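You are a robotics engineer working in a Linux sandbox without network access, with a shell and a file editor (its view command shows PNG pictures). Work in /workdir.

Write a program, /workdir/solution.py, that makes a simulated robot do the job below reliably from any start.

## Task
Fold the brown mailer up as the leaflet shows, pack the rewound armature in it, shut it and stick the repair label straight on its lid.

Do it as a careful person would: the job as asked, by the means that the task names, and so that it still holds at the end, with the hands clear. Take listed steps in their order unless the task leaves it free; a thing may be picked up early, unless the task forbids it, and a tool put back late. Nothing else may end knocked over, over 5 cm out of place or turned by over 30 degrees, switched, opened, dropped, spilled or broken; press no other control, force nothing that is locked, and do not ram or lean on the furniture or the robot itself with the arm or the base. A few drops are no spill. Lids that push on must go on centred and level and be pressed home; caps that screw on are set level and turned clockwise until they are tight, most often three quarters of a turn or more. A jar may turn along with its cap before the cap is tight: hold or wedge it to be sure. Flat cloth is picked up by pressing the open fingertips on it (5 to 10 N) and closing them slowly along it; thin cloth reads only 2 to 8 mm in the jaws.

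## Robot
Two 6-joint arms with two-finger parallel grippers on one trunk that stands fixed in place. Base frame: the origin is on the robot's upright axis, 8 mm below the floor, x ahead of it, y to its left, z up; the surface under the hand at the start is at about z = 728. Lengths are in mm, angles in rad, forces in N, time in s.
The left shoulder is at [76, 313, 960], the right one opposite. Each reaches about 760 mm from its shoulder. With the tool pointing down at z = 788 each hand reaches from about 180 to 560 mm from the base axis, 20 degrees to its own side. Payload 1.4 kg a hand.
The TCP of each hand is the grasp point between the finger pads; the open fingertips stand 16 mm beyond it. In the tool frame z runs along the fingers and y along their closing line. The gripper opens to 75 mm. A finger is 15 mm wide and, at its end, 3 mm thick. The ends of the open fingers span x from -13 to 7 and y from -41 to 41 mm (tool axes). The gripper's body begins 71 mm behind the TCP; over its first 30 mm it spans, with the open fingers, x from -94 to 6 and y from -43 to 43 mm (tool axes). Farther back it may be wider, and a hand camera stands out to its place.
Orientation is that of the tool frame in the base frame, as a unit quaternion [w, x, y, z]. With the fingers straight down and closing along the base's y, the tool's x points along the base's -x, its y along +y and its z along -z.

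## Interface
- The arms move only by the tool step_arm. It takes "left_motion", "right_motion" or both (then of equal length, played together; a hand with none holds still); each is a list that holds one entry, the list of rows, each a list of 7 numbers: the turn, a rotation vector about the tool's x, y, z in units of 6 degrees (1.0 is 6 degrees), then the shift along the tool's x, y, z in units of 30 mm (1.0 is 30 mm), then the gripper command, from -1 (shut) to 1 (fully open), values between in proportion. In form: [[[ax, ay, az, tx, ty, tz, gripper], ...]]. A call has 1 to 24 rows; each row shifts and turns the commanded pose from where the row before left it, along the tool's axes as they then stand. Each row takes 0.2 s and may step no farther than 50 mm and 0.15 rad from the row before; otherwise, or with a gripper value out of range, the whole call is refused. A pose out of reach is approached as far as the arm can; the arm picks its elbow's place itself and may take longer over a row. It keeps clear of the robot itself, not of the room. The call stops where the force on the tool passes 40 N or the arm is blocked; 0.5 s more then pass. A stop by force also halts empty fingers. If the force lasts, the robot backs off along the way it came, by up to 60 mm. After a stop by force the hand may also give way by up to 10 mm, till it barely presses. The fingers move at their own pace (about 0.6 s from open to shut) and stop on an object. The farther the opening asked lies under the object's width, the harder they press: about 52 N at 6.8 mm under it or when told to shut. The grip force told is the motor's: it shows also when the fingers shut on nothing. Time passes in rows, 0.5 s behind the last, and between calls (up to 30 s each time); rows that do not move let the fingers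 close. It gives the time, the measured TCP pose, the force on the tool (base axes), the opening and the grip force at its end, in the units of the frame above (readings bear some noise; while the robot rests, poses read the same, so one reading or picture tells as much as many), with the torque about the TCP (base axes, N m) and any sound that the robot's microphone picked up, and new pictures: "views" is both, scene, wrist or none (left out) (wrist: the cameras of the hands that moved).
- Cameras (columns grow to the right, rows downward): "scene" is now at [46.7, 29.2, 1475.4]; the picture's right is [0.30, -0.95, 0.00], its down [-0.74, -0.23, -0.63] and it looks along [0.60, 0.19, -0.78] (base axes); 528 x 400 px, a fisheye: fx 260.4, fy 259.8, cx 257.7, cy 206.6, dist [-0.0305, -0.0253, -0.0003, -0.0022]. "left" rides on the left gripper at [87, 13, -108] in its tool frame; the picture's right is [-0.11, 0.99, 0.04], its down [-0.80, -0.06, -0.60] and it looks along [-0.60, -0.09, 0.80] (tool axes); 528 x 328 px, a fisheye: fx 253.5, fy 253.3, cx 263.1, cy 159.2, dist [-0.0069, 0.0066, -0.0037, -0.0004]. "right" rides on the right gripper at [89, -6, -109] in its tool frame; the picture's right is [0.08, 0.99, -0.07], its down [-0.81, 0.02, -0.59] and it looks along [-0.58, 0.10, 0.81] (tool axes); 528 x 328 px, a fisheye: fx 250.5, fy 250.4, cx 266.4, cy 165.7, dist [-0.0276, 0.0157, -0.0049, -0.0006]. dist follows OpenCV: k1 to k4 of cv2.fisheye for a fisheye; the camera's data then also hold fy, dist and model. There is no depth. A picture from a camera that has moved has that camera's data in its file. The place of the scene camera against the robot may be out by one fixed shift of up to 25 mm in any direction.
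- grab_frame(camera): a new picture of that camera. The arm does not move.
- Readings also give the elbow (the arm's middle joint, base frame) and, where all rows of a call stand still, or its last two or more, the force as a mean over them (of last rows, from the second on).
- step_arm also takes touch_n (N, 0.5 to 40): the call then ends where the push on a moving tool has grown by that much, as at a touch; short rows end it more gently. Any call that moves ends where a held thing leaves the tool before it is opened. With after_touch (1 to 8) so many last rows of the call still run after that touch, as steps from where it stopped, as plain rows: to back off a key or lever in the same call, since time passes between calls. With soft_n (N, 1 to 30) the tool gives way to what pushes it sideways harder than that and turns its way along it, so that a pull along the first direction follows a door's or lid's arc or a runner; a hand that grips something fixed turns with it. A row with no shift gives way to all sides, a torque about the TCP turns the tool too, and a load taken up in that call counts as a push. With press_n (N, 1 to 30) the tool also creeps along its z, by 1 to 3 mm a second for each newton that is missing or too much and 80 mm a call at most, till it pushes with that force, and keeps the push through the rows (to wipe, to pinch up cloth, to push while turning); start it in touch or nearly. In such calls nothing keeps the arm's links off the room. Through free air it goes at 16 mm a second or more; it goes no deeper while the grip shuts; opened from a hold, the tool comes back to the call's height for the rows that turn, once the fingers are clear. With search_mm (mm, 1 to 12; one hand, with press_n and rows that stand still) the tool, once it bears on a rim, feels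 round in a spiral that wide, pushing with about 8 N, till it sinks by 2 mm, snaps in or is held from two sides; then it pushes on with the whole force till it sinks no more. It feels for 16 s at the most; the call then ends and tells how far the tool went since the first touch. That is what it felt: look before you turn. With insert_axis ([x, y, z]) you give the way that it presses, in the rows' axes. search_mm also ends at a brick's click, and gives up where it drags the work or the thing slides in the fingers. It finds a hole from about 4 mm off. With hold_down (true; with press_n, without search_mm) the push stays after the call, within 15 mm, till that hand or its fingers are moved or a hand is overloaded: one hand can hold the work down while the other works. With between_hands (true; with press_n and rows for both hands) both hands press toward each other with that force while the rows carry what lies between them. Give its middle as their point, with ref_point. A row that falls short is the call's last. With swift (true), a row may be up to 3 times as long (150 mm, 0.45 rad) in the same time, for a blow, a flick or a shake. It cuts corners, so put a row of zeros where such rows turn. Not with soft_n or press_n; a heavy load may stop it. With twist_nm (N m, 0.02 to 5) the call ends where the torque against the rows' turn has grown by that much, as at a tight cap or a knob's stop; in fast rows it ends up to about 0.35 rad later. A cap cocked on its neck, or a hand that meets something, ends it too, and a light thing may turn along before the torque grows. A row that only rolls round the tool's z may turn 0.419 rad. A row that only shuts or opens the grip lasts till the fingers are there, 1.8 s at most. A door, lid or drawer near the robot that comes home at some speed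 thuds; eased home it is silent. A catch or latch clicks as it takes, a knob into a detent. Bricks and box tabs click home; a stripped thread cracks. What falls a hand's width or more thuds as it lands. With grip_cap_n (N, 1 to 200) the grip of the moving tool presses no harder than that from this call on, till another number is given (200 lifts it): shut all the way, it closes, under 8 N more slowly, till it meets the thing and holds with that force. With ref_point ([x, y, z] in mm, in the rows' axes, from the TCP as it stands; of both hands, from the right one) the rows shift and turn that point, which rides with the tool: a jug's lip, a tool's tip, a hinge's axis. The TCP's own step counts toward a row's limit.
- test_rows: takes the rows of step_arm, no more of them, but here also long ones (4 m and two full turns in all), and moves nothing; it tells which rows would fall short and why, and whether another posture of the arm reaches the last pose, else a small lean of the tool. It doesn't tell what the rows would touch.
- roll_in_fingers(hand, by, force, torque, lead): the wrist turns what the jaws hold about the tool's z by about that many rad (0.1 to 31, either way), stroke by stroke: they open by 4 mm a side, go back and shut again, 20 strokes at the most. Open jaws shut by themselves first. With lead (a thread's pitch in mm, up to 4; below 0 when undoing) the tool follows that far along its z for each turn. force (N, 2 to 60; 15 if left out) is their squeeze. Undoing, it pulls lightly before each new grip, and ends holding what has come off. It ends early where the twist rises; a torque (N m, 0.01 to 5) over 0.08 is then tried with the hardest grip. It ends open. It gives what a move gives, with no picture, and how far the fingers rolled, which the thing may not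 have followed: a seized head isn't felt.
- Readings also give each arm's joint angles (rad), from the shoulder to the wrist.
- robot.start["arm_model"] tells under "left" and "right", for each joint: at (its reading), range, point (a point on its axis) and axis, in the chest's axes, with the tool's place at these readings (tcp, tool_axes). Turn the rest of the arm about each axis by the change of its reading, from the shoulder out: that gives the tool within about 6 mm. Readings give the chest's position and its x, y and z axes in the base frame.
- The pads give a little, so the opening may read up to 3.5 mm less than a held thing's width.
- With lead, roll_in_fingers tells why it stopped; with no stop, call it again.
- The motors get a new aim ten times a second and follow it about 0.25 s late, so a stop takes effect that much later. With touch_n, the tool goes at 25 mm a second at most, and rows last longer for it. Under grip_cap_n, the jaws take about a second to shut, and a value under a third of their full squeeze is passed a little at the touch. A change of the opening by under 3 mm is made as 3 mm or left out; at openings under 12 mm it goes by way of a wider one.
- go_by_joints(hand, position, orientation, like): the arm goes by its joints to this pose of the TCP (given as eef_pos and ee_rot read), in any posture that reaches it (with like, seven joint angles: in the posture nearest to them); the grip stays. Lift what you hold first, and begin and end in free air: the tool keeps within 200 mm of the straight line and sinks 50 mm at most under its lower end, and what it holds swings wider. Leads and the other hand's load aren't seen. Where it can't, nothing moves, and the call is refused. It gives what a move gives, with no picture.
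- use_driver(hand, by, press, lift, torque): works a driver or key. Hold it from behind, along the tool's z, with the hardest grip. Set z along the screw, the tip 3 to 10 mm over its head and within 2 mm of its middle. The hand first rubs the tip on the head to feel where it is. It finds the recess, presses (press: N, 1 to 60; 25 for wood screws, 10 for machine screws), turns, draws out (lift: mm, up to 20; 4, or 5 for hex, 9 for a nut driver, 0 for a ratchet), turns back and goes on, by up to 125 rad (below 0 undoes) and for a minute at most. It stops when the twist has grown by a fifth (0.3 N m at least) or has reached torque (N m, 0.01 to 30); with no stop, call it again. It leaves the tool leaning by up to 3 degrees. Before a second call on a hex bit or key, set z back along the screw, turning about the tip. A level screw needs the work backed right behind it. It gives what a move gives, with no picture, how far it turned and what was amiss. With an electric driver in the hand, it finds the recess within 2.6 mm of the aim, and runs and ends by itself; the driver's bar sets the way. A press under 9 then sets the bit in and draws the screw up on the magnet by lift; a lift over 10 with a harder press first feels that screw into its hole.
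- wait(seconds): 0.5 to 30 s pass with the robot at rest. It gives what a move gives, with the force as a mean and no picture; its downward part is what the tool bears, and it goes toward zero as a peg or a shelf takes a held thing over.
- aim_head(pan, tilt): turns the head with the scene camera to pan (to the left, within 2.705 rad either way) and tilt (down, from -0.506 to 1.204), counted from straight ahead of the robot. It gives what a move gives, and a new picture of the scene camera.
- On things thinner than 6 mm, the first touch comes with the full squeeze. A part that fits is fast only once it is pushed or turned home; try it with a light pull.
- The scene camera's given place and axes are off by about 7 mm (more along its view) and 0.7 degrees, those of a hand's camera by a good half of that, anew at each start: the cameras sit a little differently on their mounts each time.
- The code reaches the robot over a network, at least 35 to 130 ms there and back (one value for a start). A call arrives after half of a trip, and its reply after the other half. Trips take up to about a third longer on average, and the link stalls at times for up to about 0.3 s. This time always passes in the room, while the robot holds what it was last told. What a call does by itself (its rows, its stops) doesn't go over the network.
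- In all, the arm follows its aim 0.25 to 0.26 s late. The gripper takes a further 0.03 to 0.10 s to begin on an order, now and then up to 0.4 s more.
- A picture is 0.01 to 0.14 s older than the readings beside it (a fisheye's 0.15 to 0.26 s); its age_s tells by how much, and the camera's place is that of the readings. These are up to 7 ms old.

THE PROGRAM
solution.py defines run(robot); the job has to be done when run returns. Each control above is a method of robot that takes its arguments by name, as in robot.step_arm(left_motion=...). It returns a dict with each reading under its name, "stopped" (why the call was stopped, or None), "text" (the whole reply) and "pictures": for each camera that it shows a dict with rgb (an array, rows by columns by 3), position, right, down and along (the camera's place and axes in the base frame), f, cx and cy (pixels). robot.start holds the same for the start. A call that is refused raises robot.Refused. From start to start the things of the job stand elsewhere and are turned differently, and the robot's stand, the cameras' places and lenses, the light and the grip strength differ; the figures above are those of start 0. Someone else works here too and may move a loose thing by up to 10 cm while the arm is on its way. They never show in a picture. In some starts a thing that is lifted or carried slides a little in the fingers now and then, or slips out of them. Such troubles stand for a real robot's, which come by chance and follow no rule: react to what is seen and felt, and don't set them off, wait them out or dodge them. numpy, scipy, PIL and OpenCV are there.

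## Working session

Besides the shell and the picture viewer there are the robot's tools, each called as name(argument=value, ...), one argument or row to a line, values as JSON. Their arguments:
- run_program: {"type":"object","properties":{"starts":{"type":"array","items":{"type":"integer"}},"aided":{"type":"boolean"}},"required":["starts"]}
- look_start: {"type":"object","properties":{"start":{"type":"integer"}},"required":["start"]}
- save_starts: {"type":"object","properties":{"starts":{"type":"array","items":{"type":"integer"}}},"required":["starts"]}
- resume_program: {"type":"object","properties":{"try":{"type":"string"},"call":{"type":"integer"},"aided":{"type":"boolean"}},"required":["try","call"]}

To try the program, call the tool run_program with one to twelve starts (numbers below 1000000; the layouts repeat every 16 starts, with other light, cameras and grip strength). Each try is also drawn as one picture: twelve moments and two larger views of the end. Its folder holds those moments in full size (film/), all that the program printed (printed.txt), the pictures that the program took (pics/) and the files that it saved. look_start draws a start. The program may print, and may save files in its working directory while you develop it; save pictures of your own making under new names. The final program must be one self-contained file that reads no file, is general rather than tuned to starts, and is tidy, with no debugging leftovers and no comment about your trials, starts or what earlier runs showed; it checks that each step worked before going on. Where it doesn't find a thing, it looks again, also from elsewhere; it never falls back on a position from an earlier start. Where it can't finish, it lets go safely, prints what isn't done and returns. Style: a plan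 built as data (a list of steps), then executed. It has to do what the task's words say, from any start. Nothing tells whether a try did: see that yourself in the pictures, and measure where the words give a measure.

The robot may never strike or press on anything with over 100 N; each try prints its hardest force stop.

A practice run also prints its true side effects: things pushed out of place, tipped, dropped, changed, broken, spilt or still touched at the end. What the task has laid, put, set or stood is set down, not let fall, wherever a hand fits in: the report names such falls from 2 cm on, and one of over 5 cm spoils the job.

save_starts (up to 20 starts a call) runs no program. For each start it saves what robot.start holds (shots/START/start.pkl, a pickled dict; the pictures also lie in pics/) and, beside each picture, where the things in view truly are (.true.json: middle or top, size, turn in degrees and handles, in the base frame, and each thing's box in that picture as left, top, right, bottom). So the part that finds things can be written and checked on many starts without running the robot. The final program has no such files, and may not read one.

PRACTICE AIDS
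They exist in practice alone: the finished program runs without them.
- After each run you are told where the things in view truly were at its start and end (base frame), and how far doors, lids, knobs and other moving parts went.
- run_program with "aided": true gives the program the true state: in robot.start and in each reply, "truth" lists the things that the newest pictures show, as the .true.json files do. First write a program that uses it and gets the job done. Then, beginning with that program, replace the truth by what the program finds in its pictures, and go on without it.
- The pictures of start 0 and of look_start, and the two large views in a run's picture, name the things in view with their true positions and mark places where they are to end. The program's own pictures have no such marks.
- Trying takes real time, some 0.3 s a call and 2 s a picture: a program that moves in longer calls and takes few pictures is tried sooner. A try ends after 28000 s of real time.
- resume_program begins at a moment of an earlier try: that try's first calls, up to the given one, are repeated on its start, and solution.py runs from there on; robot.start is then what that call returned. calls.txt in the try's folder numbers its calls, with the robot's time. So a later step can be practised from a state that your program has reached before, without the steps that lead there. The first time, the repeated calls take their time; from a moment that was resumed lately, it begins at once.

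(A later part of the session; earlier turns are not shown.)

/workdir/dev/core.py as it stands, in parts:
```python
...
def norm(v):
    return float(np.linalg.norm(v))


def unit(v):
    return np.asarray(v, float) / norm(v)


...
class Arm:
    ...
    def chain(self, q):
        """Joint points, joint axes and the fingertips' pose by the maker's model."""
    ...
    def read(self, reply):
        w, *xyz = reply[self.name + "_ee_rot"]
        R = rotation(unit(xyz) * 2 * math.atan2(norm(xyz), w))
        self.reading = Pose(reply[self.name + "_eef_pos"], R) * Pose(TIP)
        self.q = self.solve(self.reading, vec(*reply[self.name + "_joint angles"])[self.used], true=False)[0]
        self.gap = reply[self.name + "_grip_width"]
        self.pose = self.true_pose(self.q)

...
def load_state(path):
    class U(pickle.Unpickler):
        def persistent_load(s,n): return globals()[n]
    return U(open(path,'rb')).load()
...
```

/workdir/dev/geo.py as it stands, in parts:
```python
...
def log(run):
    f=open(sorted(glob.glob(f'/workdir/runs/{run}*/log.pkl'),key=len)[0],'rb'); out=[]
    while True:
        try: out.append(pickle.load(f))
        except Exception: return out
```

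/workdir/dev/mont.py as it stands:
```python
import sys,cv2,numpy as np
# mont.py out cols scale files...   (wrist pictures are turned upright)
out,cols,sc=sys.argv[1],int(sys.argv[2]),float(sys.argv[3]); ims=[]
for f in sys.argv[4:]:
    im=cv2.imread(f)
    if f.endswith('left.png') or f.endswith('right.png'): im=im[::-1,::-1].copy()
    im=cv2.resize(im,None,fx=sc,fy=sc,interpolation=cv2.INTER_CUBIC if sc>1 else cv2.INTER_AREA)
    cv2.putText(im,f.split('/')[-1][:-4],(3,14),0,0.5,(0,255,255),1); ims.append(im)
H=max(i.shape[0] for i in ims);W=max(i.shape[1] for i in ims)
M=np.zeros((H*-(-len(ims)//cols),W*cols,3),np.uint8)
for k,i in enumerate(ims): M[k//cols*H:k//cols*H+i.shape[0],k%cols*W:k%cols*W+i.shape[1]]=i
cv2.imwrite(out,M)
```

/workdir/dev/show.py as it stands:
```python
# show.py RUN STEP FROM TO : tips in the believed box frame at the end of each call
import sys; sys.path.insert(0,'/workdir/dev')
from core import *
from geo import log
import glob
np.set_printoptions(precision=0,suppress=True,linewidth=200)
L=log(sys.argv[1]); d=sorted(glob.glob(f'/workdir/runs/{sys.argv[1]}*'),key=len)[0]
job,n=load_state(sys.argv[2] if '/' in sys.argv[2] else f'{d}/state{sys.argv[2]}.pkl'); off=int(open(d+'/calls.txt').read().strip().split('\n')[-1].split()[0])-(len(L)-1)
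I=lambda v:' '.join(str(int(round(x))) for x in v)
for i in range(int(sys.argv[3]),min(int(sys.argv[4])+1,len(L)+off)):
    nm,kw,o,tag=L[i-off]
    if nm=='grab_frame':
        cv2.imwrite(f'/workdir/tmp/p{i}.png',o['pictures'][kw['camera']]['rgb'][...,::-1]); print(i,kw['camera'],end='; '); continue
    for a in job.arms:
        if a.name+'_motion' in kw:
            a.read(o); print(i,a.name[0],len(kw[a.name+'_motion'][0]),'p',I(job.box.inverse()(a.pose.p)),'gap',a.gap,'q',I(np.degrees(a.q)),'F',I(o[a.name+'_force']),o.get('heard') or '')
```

run_program(
  starts=[2,15,10,8],
  aided=true,
)

```text
start 2: the program ran to its end; ended at 875 s after 607 calls; force stops 0; side effects: none; picture: runs/106_start2/film.png
truly, at the start (base frame, mm): brown mailer middle [406.0, 101.0, 727.0], turned -117.0 degrees; rewound armature middle [595.0, 276.0, 743.0], turned 64.0 degrees; brown mailer inside top [410.0, 99.0, 728.0], turned -117.0 degrees; repair label middle [546.0, -177.0, 801.0], turned -86.0 degrees; brown mailer left front ear middle [392.0, 237.0, 727.0], turned to -0.0 degrees (shut 90.0, open 0.0); brown mailer left inner wall middle [494.0, 272.0, 727.0], turned to -0.0 degrees (shut 90.0, open 0.0); brown mailer left wall top middle [480.0, 244.0, 727.0], turned to -0.0 degrees (shut 90.0, open 0.0); brown mailer right inner wall middle [318.0, -71.0, 727.0], turned to -0.0 degrees (shut 90.0, open 0.0); brown mailer left outer wall middle [465.0, 215.0, 727.0], turned to -0.0 degrees (shut 90.0, open 0.0)
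truly, at the end (base frame, mm): brown mailer middle [386.0, 174.0, 727.0], turned -88.0 degrees; repair label middle [391.0, 150.0, 786.0], turned -90.0 degrees; brown mailer left wall top middle [383.0, 269.0, 786.0], turned to 94.7 degrees (shut 90.0, open 0.0); brown mailer left lid wing middle [385.0, 261.0, 762.0], turned to 91.8 degrees (shut 90.0, open 0.0); brown mailer left outer wall middle [383.0, 273.0, 757.0], turned to 89.6 degrees (shut 90.0, open 0.0); brown mailer left inner wall middle [383.0, 266.0, 757.0], turned to 84.6 degrees (shut 90.0, open 0.0); brown mailer lid middle [387.0, 174.0, 784.0], turned to 91.5 degrees (shut 90.0, open 0.0); brown mailer front wall middle [340.0, 173.0, 756.0], turned to 89.1 degrees (shut 90.0, open 0.0); brown mailer back wall middle [432.0, 176.0, 756.0], turned to 91.3 degrees (shut 90.0, open 0.0); brown mailer right wall top middle [390.0, 79.0, 786.0], turned to 92.3 degrees (shut 90.0, open 0.0); brown mailer right inner wall middle [390.0, 83.0, 757.0], turned to 87.0 degrees (shut 90.0, open 0.0); brown mailer right outer wall middle [390.0, 76.0, 757.0], turned to 89.5 degrees (shut 90.0, open 0.0); label feeder middle [595.0, -174.0, 763.0], turned -84.0 degrees
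truly, parts that move: brown mailer left front ear turns from 90 (shut) to 0 (open) degrees: -0 at the start, -18.4 to 171.2 on the way, 89.4 at the end; brown mailer left inner wall turns from 90 (shut) to 0 (open) degrees: -0 at the start, -0.8 to 109.7 on the way, 84.6 at the end; brown mailer left wall top turns from 90 (shut) to 0 (open) degrees: -0 at the start, -1.4 to 98.3 on the way, 94.7 at the end; brown mailer right inner wall turns from 90 (shut) to 0 (open) degrees: -0 at the start, -0.1 to 107 on the way, 87 at the end; brown mailer left outer wall turns from 90 (shut) to 0 (open) degrees: -0 at the start, -1.7 to 90.4 on the way, 89.6 at the end; brown mailer front wall turns from 90 (shut) to 0 (open) degrees: 0 at the start, 0 to 144.7 on the way, 89.1 at the end; brown mailer back wall turns from 90 (shut) to 0 (open) degrees: -0 at the start, -0 to 144.5 on the way, 91.3 at the end; brown mailer left back ear turns from 90 (shut) to 0 (open) degrees: 0 at the start, -18.7 to 143.6 on the way, 89.4 at the end

start 15: the program ran to its end; ended at 657 s after 425 calls; force stops 0; side effects: none; picture: runs/106_start15/film.png
truly, at the start (base frame, mm): brown mailer middle [441.0, 135.0, 712.0], turned -78.0 degrees; rewound armature middle [536.0, 441.0, 728.0], turned 164.0 degrees; brown mailer inside top [445.0, 136.0, 713.0], turned -78.0 degrees; repair label middle [502.0, -206.0, 786.0], turned -64.0 degrees; brown mailer right front ear middle [392.0, 7.0, 712.0], turned to -0.0 degrees (shut 90.0, open 0.0); brown mailer front wall middle [367.0, 119.0, 712.0], turned to 0.0 degrees (shut 90.0, open 0.0); brown mailer right wall top middle [474.0, -23.0, 712.0], turned to -0.0 degrees (shut 90.0, open 0.0); brown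 mailer right outer wall middle [467.0, 9.0, 712.0], turned to -0.0 degrees (shut 90.0, open 0.0); brown mailer right inner wall middle [481.0, -54.0, 712.0], turned to -0.0 degrees (shut 90.0, open 0.0); brown mailer left inner wall middle [402.0, 323.0, 712.0], turned to -0.0 degrees (shut 90.0, open 0.0); label feeder middle [547.0, -184.0, 748.0], turned -64.0 degrees; brown mailer right back ear middle [538.0, 37.0, 712.0], turned to 0.0 degrees (shut 90.0, open 0.0); brown mailer left wall top middle [408.0, 292.0, 712.0], turned to -0.0 degrees (shut 90.0, open 0.0); brown mailer left front ear middle [345.0, 232.0, 712.0], turned to -0.0 degrees (shut 90.0, open 0.0); brown mailer left outer wall middle [415.0, 260.0, 712.0], turned to -0.0 degrees (shut 90.0, open 0.0); brown mailer back wall middle [516.0, 150.0, 712.0], turned to -0.0 degrees (shut 90.0, open 0.0)
truly, at the end (base frame, mm): brown mailer middle [402.0, 207.0, 712.0], turned -86.0 degrees; rewound armature middle [411.0, 204.0, 731.0], turned 94.0 degrees; brown mailer inside top [406.0, 208.0, 713.0], turned -86.0 degrees; repair label middle [502.0, -206.0, 786.0], turned -64.0 degrees; brown mailer left lid wing middle [443.0, 319.0, 815.0], turned to -0.9 degrees (shut 90.0, open 0.0); brown mailer left wall top middle [396.0, 302.0, 771.0], turned to 94.8 degrees (shut 90.0, open 0.0); brown mailer tuck flap middle [452.0, 211.0, 886.0], turned to -1.4 degrees (shut 90.0, open 0.0); brown mailer left outer wall middle [395.0, 306.0, 742.0], turned to 89.6 degrees (shut 90.0, open 0.0); brown mailer left inner wall middle [396.0, 298.0, 742.0], turned to 84.5 degrees (shut 90.0, open 0.0); brown mailer lid middle [450.0, 210.0, 816.0], turned to -1.3 degrees (shut 90.0, open 0.0); brown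 mailer back wall middle [449.0, 210.0, 741.0], turned to 90.0 degrees (shut 90.0, open 0.0); brown mailer front wall middle [355.0, 204.0, 741.0], turned to 89.2 degrees (shut 90.0, open 0.0); brown mailer right lid wing middle [457.0, 102.0, 815.0], turned to 0.7 degrees (shut 90.0, open 0.0); label feeder middle [547.0, -184.0, 748.0], turned -64.0 degrees; brown mailer right wall top middle [409.0, 112.0, 771.0], turned to 94.3 degrees (shut 90.0, open 0.0); brown mailer right inner wall middle [408.0, 116.0, 742.0], turned to 85.0 degrees (shut 90.0, open 0.0)
truly, parts that move: brown mailer right front ear turns from 90 (shut) to 0 (open) degrees: -0 at the start, -16 to 163.6 on the way, 89.4 at the end; brown mailer front wall turns from 90 (shut) to 0 (open) degrees: 0 at the start, 0 to 143.8 on the way, 89.2 at the end; brown mailer right wall top turns from 90 (shut) to 0 (open) degrees: -0 at the start, -0 to 97.6 on the way, 94.3 at the end; brown mailer right outer wall turns from 90 (shut) to 0 (open) degrees: -0 at the start, -0.1 to 90.4 on the way, 89.5 at the end; brown mailer right inner wall turns from 90 (shut) to 0 (open) degrees: -0 at the start, -0 to 109.4 on the way, 85 at the end; brown mailer left inner wall turns from 90 (shut) to 0 (open) degrees: -0 at the start, -0 to 110.7 on the way, 84.5 at the end; brown mailer right back ear turns from 90 (shut) to 0 (open) degrees: 0 at the start, -16.7 to 153 on the way, 89.4 at the end; brown mailer left wall top turns from 90 (shut) to 0 (open) degrees: -0 at the start, -0 to 98 on the way, 94.8 at the end

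start 10: the program ran to its end; ended at 925 s after 627 calls; force stops 0; side effects: none; picture: runs/106_start10/film.png
truly, at the start (base frame, mm): brown mailer middle [393.0, 54.0, 731.0], turned 175.0 degrees; rewound armature middle [394.0, 345.0, 748.0], turned 145.0 degrees; brown mailer inside top [393.0, 50.0, 733.0], turned 175.0 degrees; repair label middle [414.0, -255.0, 805.0], turned -122.0 degrees; brown mailer lid middle [380.0, -96.0, 731.0], turned to -0.0 degrees (shut 90.0, open 0.0); brown mailer right lid wing middle [272.0, -85.0, 731.0], turned to 0.0 degrees (shut 90.0, open 0.0); brown mailer tuck flap middle [373.0, -166.0, 731.0], turned to -0.0 degrees (shut 90.0, open 0.0); brown mailer back wall middle [386.0, -22.0, 731.0], turned to -0.0 degrees (shut 90.0, open 0.0); brown mailer right back ear middle [272.0, -9.0, 731.0], turned to 0.0 degrees (shut 90.0, open 0.0); brown mailer left lid wing middle [487.0, -105.0, 731.0], turned to 0.0 degrees (shut 90.0, open 0.0); brown mailer right outer wall middle [266.0, 66.0, 731.0], turned to -0.0 degrees (shut 90.0, open 0.0); brown mailer right front ear middle [286.0, 139.0, 731.0], turned to -0.0 degrees (shut 90.0, open 0.0); brown mailer left back ear middle [501.0, -31.0, 731.0], turned to 0.0 degrees (shut 90.0, open 0.0); label feeder middle [457.0, -281.0, 767.0], turned -122.0 degrees; brown mailer right wall top middle [233.0, 69.0, 731.0], turned to -0.0 degrees (shut 90.0, open 0.0); brown mailer front wall middle [400.0, 129.0, 731.0], turned to 0.0 degrees (shut 90.0, open 0.0)
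truly, at the end (base frame, mm): repair label middle [396.0, -37.0, 790.0], turned -86.0 degrees; label feeder middle [455.0, -282.0, 767.0], turned -120.0 degrees; brown mailer left wall top middle [381.0, 81.0, 790.0], turned to 90.9 degrees (shut 90.0, open 0.0); brown mailer right wall top middle [407.0, -108.0, 790.0], turned to 93.7 degrees (shut 90.0, open 0.0); brown mailer left outer wall middle [381.0, 84.0, 761.0], turned to 89.5 degrees (shut 90.0, open 0.0); brown mailer left inner wall middle [382.0, 77.0, 761.0], turned to 88.4 degrees (shut 90.0, open 0.0); brown mailer left lid wing middle [384.0, 72.0, 767.0], turned to 91.3 degrees (shut 90.0, open 0.0); brown mailer right outer wall middle [408.0, -111.0, 761.0], turned to 89.6 degrees (shut 90.0, open 0.0); brown mailer right inner wall middle [407.0, -104.0, 761.0], turned to 85.6 degrees (shut 90.0, open 0.0); brown mailer lid middle [394.0, -13.0, 788.0], turned to 91.5 degrees (shut 90.0, open 0.0); brown mailer front wall middle [348.0, -20.0, 760.0], turned to 89.1 degrees (shut 90.0, open 0.0); brown mailer tuck flap middle [351.0, -19.0, 760.0], turned to 88.1 degrees (shut 90.0, open 0.0); brown mailer back wall middle [439.0, -7.0, 761.0], turned to 91.3 degrees (shut 90.0, open 0.0); leaflet middle [689.0, 190.0, 862.0], turned -69.0 degrees
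truly, parts that move: brown mailer lid turns from 90 (shut) to 0 (open) degrees: -0 at the start, -1.2 to 91.5 on the way, 91.5 at the end; brown mailer right lid wing turns from 90 (shut) to 0 (open) degrees: 0 at the start, 0 to 172 on the way, 92.5 at the end; brown mailer tuck flap turns from 90 (shut) to 0 (open) degrees: -0 at the start, -2.6 to 125.9 on the way, 88.1 at the end; brown mailer back wall turns from 90 (shut) to 0 (open) degrees: -0 at the start, -0 to 145.1 on the way, 91.3 at the end; brown mailer right back ear turns from 90 (shut) to 0 (open) degrees: 0 at the start, -20.6 to 153.6 on the way, 89.4 at the end; brown mailer left lid wing turns from 90 (shut) to 0 (open) degrees: 0 at the start, -1.6 to 172 on the way, 91.3 at the end; brown mailer right outer wall turns from 90 (shut) to 0 (open) degrees: -0 at the start, -0 to 90.4 on the way, 89.6 at the end; brown mailer right front ear turns from 90 (shut) to 0 (open) degrees: -0 at the start, -16.2 to 164.7 on the way, 89.4 at the end

start 8: the program ran to its end; ended at 858 s after 627 calls; force stops 0; side effects: none; picture: runs/106_start8/film.png
truly, at the start (base frame, mm): brown mailer middle [323.0, -43.0, 728.0], turned -96.0 degrees; rewound armature middle [318.0, 256.0, 745.0], turned -40.0 degrees; brown mailer inside top [327.0, -43.0, 730.0], turned -96.0 degrees; repair label middle [262.0, -366.0, 802.0], turned -106.0 degrees; brown mailer left outer wall middle [336.0, 85.0, 728.0], turned to -0.0 degrees (shut 90.0, open 0.0); brown mailer left wall top middle [339.0, 117.0, 728.0], turned to -0.0 degrees (shut 90.0, open 0.0); label feeder middle [310.0, -379.0, 764.0], turned -106.0 degrees; brown mailer left front ear middle [260.0, 79.0, 728.0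], turned to -0.0 degrees (shut 90.0, open 0.0); brown mailer right inner wall middle [304.0, -235.0, 728.0], turned to -0.0 degrees (shut 90.0, open 0.0); brown mailer left inner wall middle [342.0, 149.0, 728.0], turned to -0.0 degrees (shut 90.0, open 0.0); brown mailer right wall top middle [307.0, -203.0, 728.0], turned to -0.0 degrees (shut 90.0, open 0.0); brown mailer left back ear middle [408.0, 64.0, 728.0], turned to 0.0 degrees (shut 90.0, open 0.0); brown mailer right back ear middle [386.0, -165.0, 728.0], turned to 0.0 degrees (shut 90.0, open 0.0); brown mailer right outer wall middle [310.0, -170.0, 728.0], turned to -0.0 degrees (shut 90.0, open 0.0); brown mailer front wall middle [248.0, -35.0, 728.0], turned to 0.0 degrees (shut 90.0, open 0.0); brown mailer right lid wing middle [462.0, -165.0, 728.0], turned to 0.0 degrees (shut 90.0, open 0.0)
truly, at the end (base frame, mm): repair label middle [389.0, 2.0, 788.0], turned -88.0 degrees; brown mailer right wall top middle [393.0, -74.0, 787.0], turned to 94.1 degrees (shut 90.0, open 0.0); brown mailer right lid wing middle [394.0, -65.0, 764.0], turned to 91.1 degrees (shut 90.0, open 0.0); brown mailer right outer wall middle [393.0, -77.0, 758.0], turned to 89.6 degrees (shut 90.0, open 0.0); brown mailer right inner wall middle [393.0, -70.0, 758.0], turned to 85.2 degrees (shut 90.0, open 0.0); brown mailer left wall top middle [382.0, 116.0, 787.0], turned to 90.8 degrees (shut 90.0, open 0.0); brown mailer lid middle [388.0, 21.0, 786.0], turned to 91.3 degrees (shut 90.0, open 0.0); brown mailer left lid wing middle [384.0, 108.0, 764.0], turned to 90.6 degrees (shut 90.0, open 0.0); brown mailer back wall middle [433.0, 24.0, 758.0], turned to 91.2 degrees (shut 90.0, open 0.0); brown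 mailer front wall middle [341.0, 18.0, 758.0], turned to 89.2 degrees (shut 90.0, open 0.0); brown mailer tuck flap middle [344.0, 18.0, 757.0], turned to 88.3 degrees (shut 90.0, open 0.0); brown mailer left inner wall middle [382.0, 112.0, 759.0], turned to 88.5 degrees (shut 90.0, open 0.0); brown mailer left outer wall middle [381.0, 119.0, 758.0], turned to 89.5 degrees (shut 90.0, open 0.0); label feeder middle [310.0, -379.0, 764.0], turned -106.0 degrees; leaflet middle [685.0, -201.0, 860.0], turned -101.0 degrees
truly, parts that move: brown mailer left outer wall turns from 90 (shut) to 0 (open) degrees: -0 at the start, -0 to 90.4 on the way, 89.5 at the end; brown mailer left wall top turns from 90 (shut) to 0 (open) degrees: -0 at the start, -1.4 to 98.9 on the way, 90.8 at the end; brown mailer left front ear turns from 90 (shut) to 0 (open) degrees: -0 at the start, -19.6 to 168.8 on the way, 89.6 at the end; brown mailer right inner wall turns from 90 (shut) to 0 (open) degrees: -0 at the start, -0 to 103.6 on the way, 85.2 at the end; brown mailer left inner wall turns from 90 (shut) to 0 (open) degrees: -0 at the start, -0.4 to 106.5 on the way, 88.5 at the end; brown mailer right wall top turns from 90 (shut) to 0 (open) degrees: -0 at the start, -0 to 97.9 on the way, 94.1 at the end; brown mailer left back ear turns from 90 (shut) to 0 (open) degrees: 0 at the start, -17.3 to 147.3 on the way, 89.4 at the end; brown mailer right back ear turns from 90 (shut) to 0 (open) degrees: 0 at the start, -17.3 to 157.7 on the way, 89.4 at the end
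```

```bash
cd /workdir && ./sum.sh
```

```text
== 106_start2 last 607:19 slides 4 FB 86/85 86/65 ears 102/85/94/97 draws 2 95/92 wings 92/90/44 lid 92/88 ARM [0.8 7.7 20.5 LAB [2.4 -4.5 -0.5] -1.7  
== 106_start8 last 627:18 slides 3 FB 86/85 86/65 ears 100/87/98/94 draws 3 91/94 wings 91/91/44 lid 92/88 ARM [-0.7 7.8 21.5 LAB [2.8 -0.6 9.5] 1.0   STOP rightow 5 (row 5: the arm would me2039, 'lay_label')]  STOP rightow 9 (row 9: the arm would me14, 'align_label')]  STOP left w 7 (row 7: the arm would mee), (924, 'let_go')]  STOP rightow 1 (row 1: the arm would me), (924, 'let_go')]  STOP left w 3 (row 3: the arm would mee), (924, 'let_go')]  STOP rightow 1 (row 1: the arm would me), (924, 'let_go')] 
     look | in hand [13.6 20.9 -10.7] [5.2 55.5 12.9] 0.4 | lab.err [2.9 -4.4 -9. ] 7.4 tilt 44 | in hand [1.8 -2.3 -6.9] [-3. -14. 8.] 0.8 | lab.err [-0.5 -0.1 -2.8] 0.2 tilt 41 | in hand [0.2 0.6 -0.9] [-0.2 -0.9 0.1] 0.9 | lab.err [-1.3 -0.3 -1.2] 0.3 tilt 41 | LAB [3.9 0.3 10.5] 1.0 tilt 9 z [62.5 80.5] lid 91.5 | LAB [2.8 -0.6 9.5] 1.0 tilt 13 z [60.5 79.5] lid 91.5 | STOPPED rightow 5 (row 5: the arm would meet the other arm; short by 10.0 mm and 0.017 rad) [(2090, 'perform'), (2039, 'lay_label')] | lay the label on the lid: an arm was stopped on its way
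     look err 2,-0,0 | STOPPED rightow 9 (row 9: the arm would meet the other arm; short by 9.0 mm and 0.035 rad) [(2033, 'lay_label'), (2014, 'align_label')] | lay the label on the lid: it found no way there; nothing moved
== 106_start10 last 627:19 slides 5 FB 85/86 86/66 ears 102/87/98/91 draws 2 91/95 wings 92/93/42 lid 92/88 ARM [1.7 6.6 21.5 LAB [-2.8 -3.6 -0.5] -4.0   NEAR crease_walls:l7 NEAR carry_mailer:r8
== 106_start15 last 425:12 slides 3 FB 85/85 86/65 ears 102/83/97/90 draws 2 95/94 wings - lid -  NEAR roll_side:r10 STOP (left hand): the held thing left t486, 'latch_side')] 
     look |  look | packed [-1. -1. -1.] | armature [376. 564. 714.3] -180.0 0.85 | nudged [24.1 8.6 32.4] | down [2.4 7. 21. ] |  look | packed [-0.6 0.7 -0.2] | pack the armature: the armature is not in the mailer
     look |  look | packed [-0.4 0.7 -0. ] | armature [488. 472. 714.3] -5.0 0.29 | search [0.33] | search [0.33] | search [0.33] | pack the armature: a thing was not found on the bench
```

```bash
cd /workdir && grep -oh "packed [^|]*" runs/106*/out.txt | tr '\n' ' '; for s in 2 8 10; do echo; echo == $s; grep -A9 "16:shut" runs/106_start$s/out.txt | tail -n +2 | cut -c1-620; done; python3 dev/show.py 106_start15 12 396 412 | grep -v " p "; python3 dev/show.py 106_start8 18 590 606
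```

```text
packed [-1. -1. -1.]  packed [0.5 0.8 0.4]  packed [-1. -1. -1.]  packed [-0.6 0.7 -0.2]  packed [-0.4 0.7 -0. ]  packed [-1. -1. -1.]  packed [0.8 0.6 0.1]  packed [-1. -1. -1.]  packed [0.3 0.3 0.2]  
== 2
label [544.6 -176.3 800.8] 4.1 0.69 1.00 | lab.err [-1.4 0.8 -0.2] -0.2 tilt 0 | pinch [23, 24, 16, -82, -95, 31, 32, 34, 22, 18] | 50 [383. 175.6 725.1] -87.8 | peel [5. -28.8 44.5] 0.0 | behind -0.0 | feeder [595.0, -174.0, 763.0] [569.0, -172.0, 884.0] 55 | #553 17:take_label (386, 174, -88) | 
 look tuck=88(113) | in hand [-2.3 3.3 -8.1] [-3.2 30.9 -1.4] 0.8 | lab.err [0.2 -1.4 -0.3] 0.1 tilt 41 | in hand [-0.8 0. 0.3] [-0.1 -0.5 0.2] 0.8 | lab.err [0. -1.3 -0.1] -0.0 tilt 41 | LAB [3.4 -4.5 6.5] -1.7 tilt 2 z [60.5 75.5] lid 91.5 | LAB [2.4 -4.5 5.5] -1.7 tilt 4 z [58.5 73.5] lid 91.5 | #590 18:lay_label (386, 174, -88) | 
stuck [1.4 -2.4 -1.2] -1.9 1.0 | LAB [2.4 -4.5 -0.5] -1.7 tilt 3 z [58.5 61.5] lid 91.5 | #607 19:press_label (386, 174, -88) | 
cpu 95.1 | 

== 8
label [267.1 -370.9 804.7] -16.4 0.80 1.00 | lab.err [2.9 4.8 -1.1] 0.9 tilt 0 | pinch [-3, -5, -3, -5, 0, -87, 0, 11, 23, 22] | 68 [393.6 20.7 729.2] -86.3 | peel [-0.4 23.1 43.5] 0.0 | behind 0.1 | feeder [310.0, -379.0, 764.0] [289.0, -357.0, 874.0] 70 | #559 17:take_label (388, 20, -85) | 
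 look | in hand [13.6 20.9 -10.7] [5.2 55.5 12.9] 0.4 | lab.err [2.9 -4.4 -9. ] 7.4 tilt 44 | in hand [1.8 -2.3 -6.9] [-3. -14. 8.] 0.8 | lab.err [-0.5 -0.1 -2.8] 0.2 tilt 41 | in hand [0.2 0.6 -0.9] [-0.2 -0.9 0.1] 0.9 | lab.err [-1.3 -0.3 -1.2] 0.3 tilt 41 | LAB [3.9 0.3 10.5] 1.0 tilt 9 z [62.5 80.5] lid 91.5 | LAB [2.8 -0.6 9.5] 1.0 tilt 13 z [60.5 79.5] lid 91.5 | STOPPED rightow 5 (row 5: the arm would meet the other arm; short by 10.0 mm and 0.017 rad) [(2090, 'perform'), (2039, 'lay_label')] | lay the label on the lid: an arm was stopped on its way
 look err 2,-0,0 | STOPPED rightow 9 (row 9: the arm would meet the other arm; short by 9.0 mm and 0.035 rad) [(2033, 'lay_label'), (2014, 'align_label')] | lay the label on the lid: it found no way there; nothing moved
STOPPED left w 7 (row 7: the arm would meet the other arm; short by 7.0 mm and 0.017 rad) [(2094, 'perform'), (924, 'let_go')] | STOPPED rightow 1 (row 1: the arm would meet the other arm; short by 17.0 mm and 0.07 rad) [(2094, 'perform'), (924, 'let_go')] | STOPPED left w 3 (row 3: the arm would meet the other arm; short by 12.0 mm and 0.035 rad) [(2094, 'perform'), (924, 'let_go')] | STOPPED rightow 1 (row 1: the arm would meet the other arm; short by 18.0 mm and 0.052 rad) [(2094, 'perform'), (924, 'let_go')] | UNR let_go:924l(10, 0, '4') #627 18:lay_label (387, 20, -86) err 2,-0,0 | 
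cpu 96.4 | 

== 10
label [409.9 -256.9 809.6] -31.6 0.86 0.98 | lab.err [0. 0.2 -0. ] -1.0 tilt 0 | pinch [16, -93, -92, -96, -100, 24, 25, 26, 23, 19] | 50 [395. -10. 734.1] -84.0 |  look err 2,0,0 tuck=89(109) | label [410.2 -256.9 809.6] -31.6 0.88 0.98 | lab.err [-0.2 0. -0. ] -1.0 tilt 0 | peel [-3.2 -26.1 40.7] 0.0 | behind 0.1 | feeder [455.0, -282.0, 767.0] [431.0, -263.0, 886.0] 55 | UNR NEAR carry_mailer:r8 #577 17:take_label (393, -13, -81) err 2,0,0 | 
 look err -0,-3,0 tuck=89(109) | in hand [5.6 1.6 -6.4] [-2.8 30.9 -2.5] 0.8 | lab.err [-2.2 0. -4.9] 0.3 tilt 42 | in hand [-0.6 0.5 -0.4] [-0.3 0.3 0.2] 0.8 | lab.err [-2.7 -0.2 -3.8] -0.2 tilt 42 | LAB [-0.8 -3.8 8.5] -2.0 tilt 6 z [61.5 77.5] lid 90.7 | LAB [-0.8 -3.8 6.5] -3.0 tilt 11 z [58.5 77.5] lid 91.5 | UNR watch_lid:1998l(14, 4, '34') UNR lay_label:2036l(11, 1, '34') #610 18:lay_label (393, -13, -81) err -0,-3,0 | 
stuck [-1. -3.4 1. ] -2.9 1.0 | LAB [-2.8 -3.6 -0.5] -4.0 tilt 3 z [58.5 62.5] lid 91.5 | UNR press_label:2048l(2, 2, '34') UNR watch_lid:1998l(13, 2, '34') UNR press_label:2054l(23, 24, '34') #627 19:press_label (393, -13, -81) err -0,-3,0 | 
cpu 102.7 | 
408 scene; 409 left; 410 right; 411 scene; 412 left; 
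590 left; 591 r 1 p 4 -14 119 gap 0.0 q 65 72 44 84 151 -4 F 0 -3 1 
592 r 1 p 3 -15 118 gap 0.0 q 65 72 45 83 151 -4 F 2 12 -3 
593 r 1 p 5 -16 115 gap 0.0 q 65 72 46 83 151 -4 F 0 4 -1 
594 r 1 p 5 -16 116 gap 0.0 q 65 71 46 82 151 -4 F 0 4 -1 
595 r 1 p 5 -15 116 gap 0.0 q 65 71 46 83 151 -4 F 0 0 -1 
596 r 6 p 3 -25 79 gap 0.0 q 66 75 47 79 151 -2 F -2 -12 3 
597 left; 598 scene; 599 l 6 p 19 6 81 gap 0.0 q 35 60 52 74 63 -53 F -11 7 1 
600 l 7 p 18 6 64 gap 0.0 q 35 60 54 71 63 -53 F -2 1 7 
601 left; 602 scene; 603 r 6 p -3 -33 83 gap 12.1 q 67 76 44 83 150 0 F 0 -3 1 
606 l 8 p -9 31 132 gap 0.0 q 30 59 42 86 63 -57 F 7 -4 -1 
```

```bash
cd /workdir && cat > dev/meet.py <<'E'
import sys,glob; sys.path.insert(0,'/workdir/dev')
from core import *
from geo import log
np.set_printoptions(precision=0)
def parts(a):
    P,A,tip=a.chain(a.q); z=tip.R[:,2]; foot=P[5]+z*((P[4]-P[5])@z); ax=unit(P[4]-foot); l=lambda u,v:np.linspace(u,v,12)
    return {'upper':l(P[1],P[2]),'fore':l(P[2],P[3]),'link':l(P[3],foot),'motor':l(foot,foot+70*ax),'hand':l(foot,tip((-44,0,-100))),'fing':l(tip((-44,0,-100)),tip.p),'cam':l(tip((40,0,-130)),tip((100,0,-135)))}
for r in sys.argv[1:]:
    L=log(r); job,n=load_state(f'/workdir/runs/{r}/state18.pkl'); off=int(open(f'/workdir/runs/{r}/calls.txt').read().strip().split('\n')[-1].split()[0])-(len(L)-1); ok={}
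    for i in range(n-off,len(L)):
        if L[i][0]!='step_arm': continue
        for a in job.arms: a.read(L[i][2])
        D={(p[:4]+'-'+q[:4]):int(np.linalg.norm(u[:,None]-v,axis=2).min()) for p,u in parts(job.left).items() for q,v in parts(job.right).items()}
        if 'meet' in L[i][2]['text']: print(r,i+off,'MEET',*sorted(D.items(),key=lambda k:k[1])[:4])
        else:
            for k,v in D.items(): ok[k]=min(ok.get(k,999),v)
    print(r,'ok',*sorted(ok.items(),key=lambda k:k[1])[:9])
E
python3 dev/meet.py 103_start0 103_start3 103_start7 106_start2 106_start8 106_start10 | tr -d "'(),"; python3 dev/mont.py tmp/m.png 3 1 tmp/p408.png tmp/p409.png tmp/p410.png
```

```text
103_start0 510 MEET fing-fing 81 fing-hand 90 cam-moto 90 hand-moto 105
103_start0 511 MEET fing-fing 85 fing-hand 90 cam-moto 91 fing-moto 102
103_start0 ok fing-fing 71 fore-fore 88 fore-link 88 fing-hand 90 cam-moto 91 hand-moto 104 fing-moto 106 hand-hand 107 hand-link 113
103_start3 553 MEET cam-fing 54 cam-hand 77 fing-fing 88 uppe-fore 91
103_start3 558 MEET uppe-moto 76 uppe-fore 105 uppe-link 105 uppe-hand 116
103_start3 561 MEET uppe-moto 75 uppe-fore 105 uppe-link 105 uppe-hand 115
103_start3 ok fing-fing 46 cam-hand 63 cam-fing 63 cam-moto 99 cam-link 107 uppe-fore 114 uppe-link 114 hand-fing 115 cam-cam 118
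103_start7 ok fing-fing 39 hand-fing 85 cam-cam 94 cam-fing 117 fing-hand 124 fing-cam 124 hand-moto 138 hand-cam 138 fing-moto 138
106_start2 ok fing-fing 35 fing-hand 107 uppe-moto 111 hand-fing 115 hand-hand 138 cam-fing 148 uppe-fore 149 uppe-link 149 fing-cam 152
106_start8 603 MEET fing-fing 43 hand-fing 104 uppe-fore 106 uppe-link 111
106_start8 616 MEET fore-fore 82 fore-link 82 hand-moto 100 fing-moto 103
106_start8 617 MEET hand-moto 99 fing-moto 99 fore-fore 101 fore-link 101
106_start8 619 MEET fing-moto 98 fore-fore 99 fore-link 99 hand-moto 99
106_start8 621 MEET hand-moto 98 fing-moto 98 fore-fore 101 fore-link 101
106_start8 622 MEET hand-moto 98 fing-moto 98 fore-fore 101 fore-link 101
106_start8 ok fing-fing 26 hand-fing 103 uppe-fore 106 uppe-link 106 cam-fing 113 fore-fore 119 fore-link 119 cam-hand 123 uppe-moto 124
106_start10 ok fing-fing 40 hand-fing 108 fing-hand 135 fore-moto 145 cam-fing 147 uppe-moto 157 hand-hand 164 moto-moto 165 link-moto 167
```

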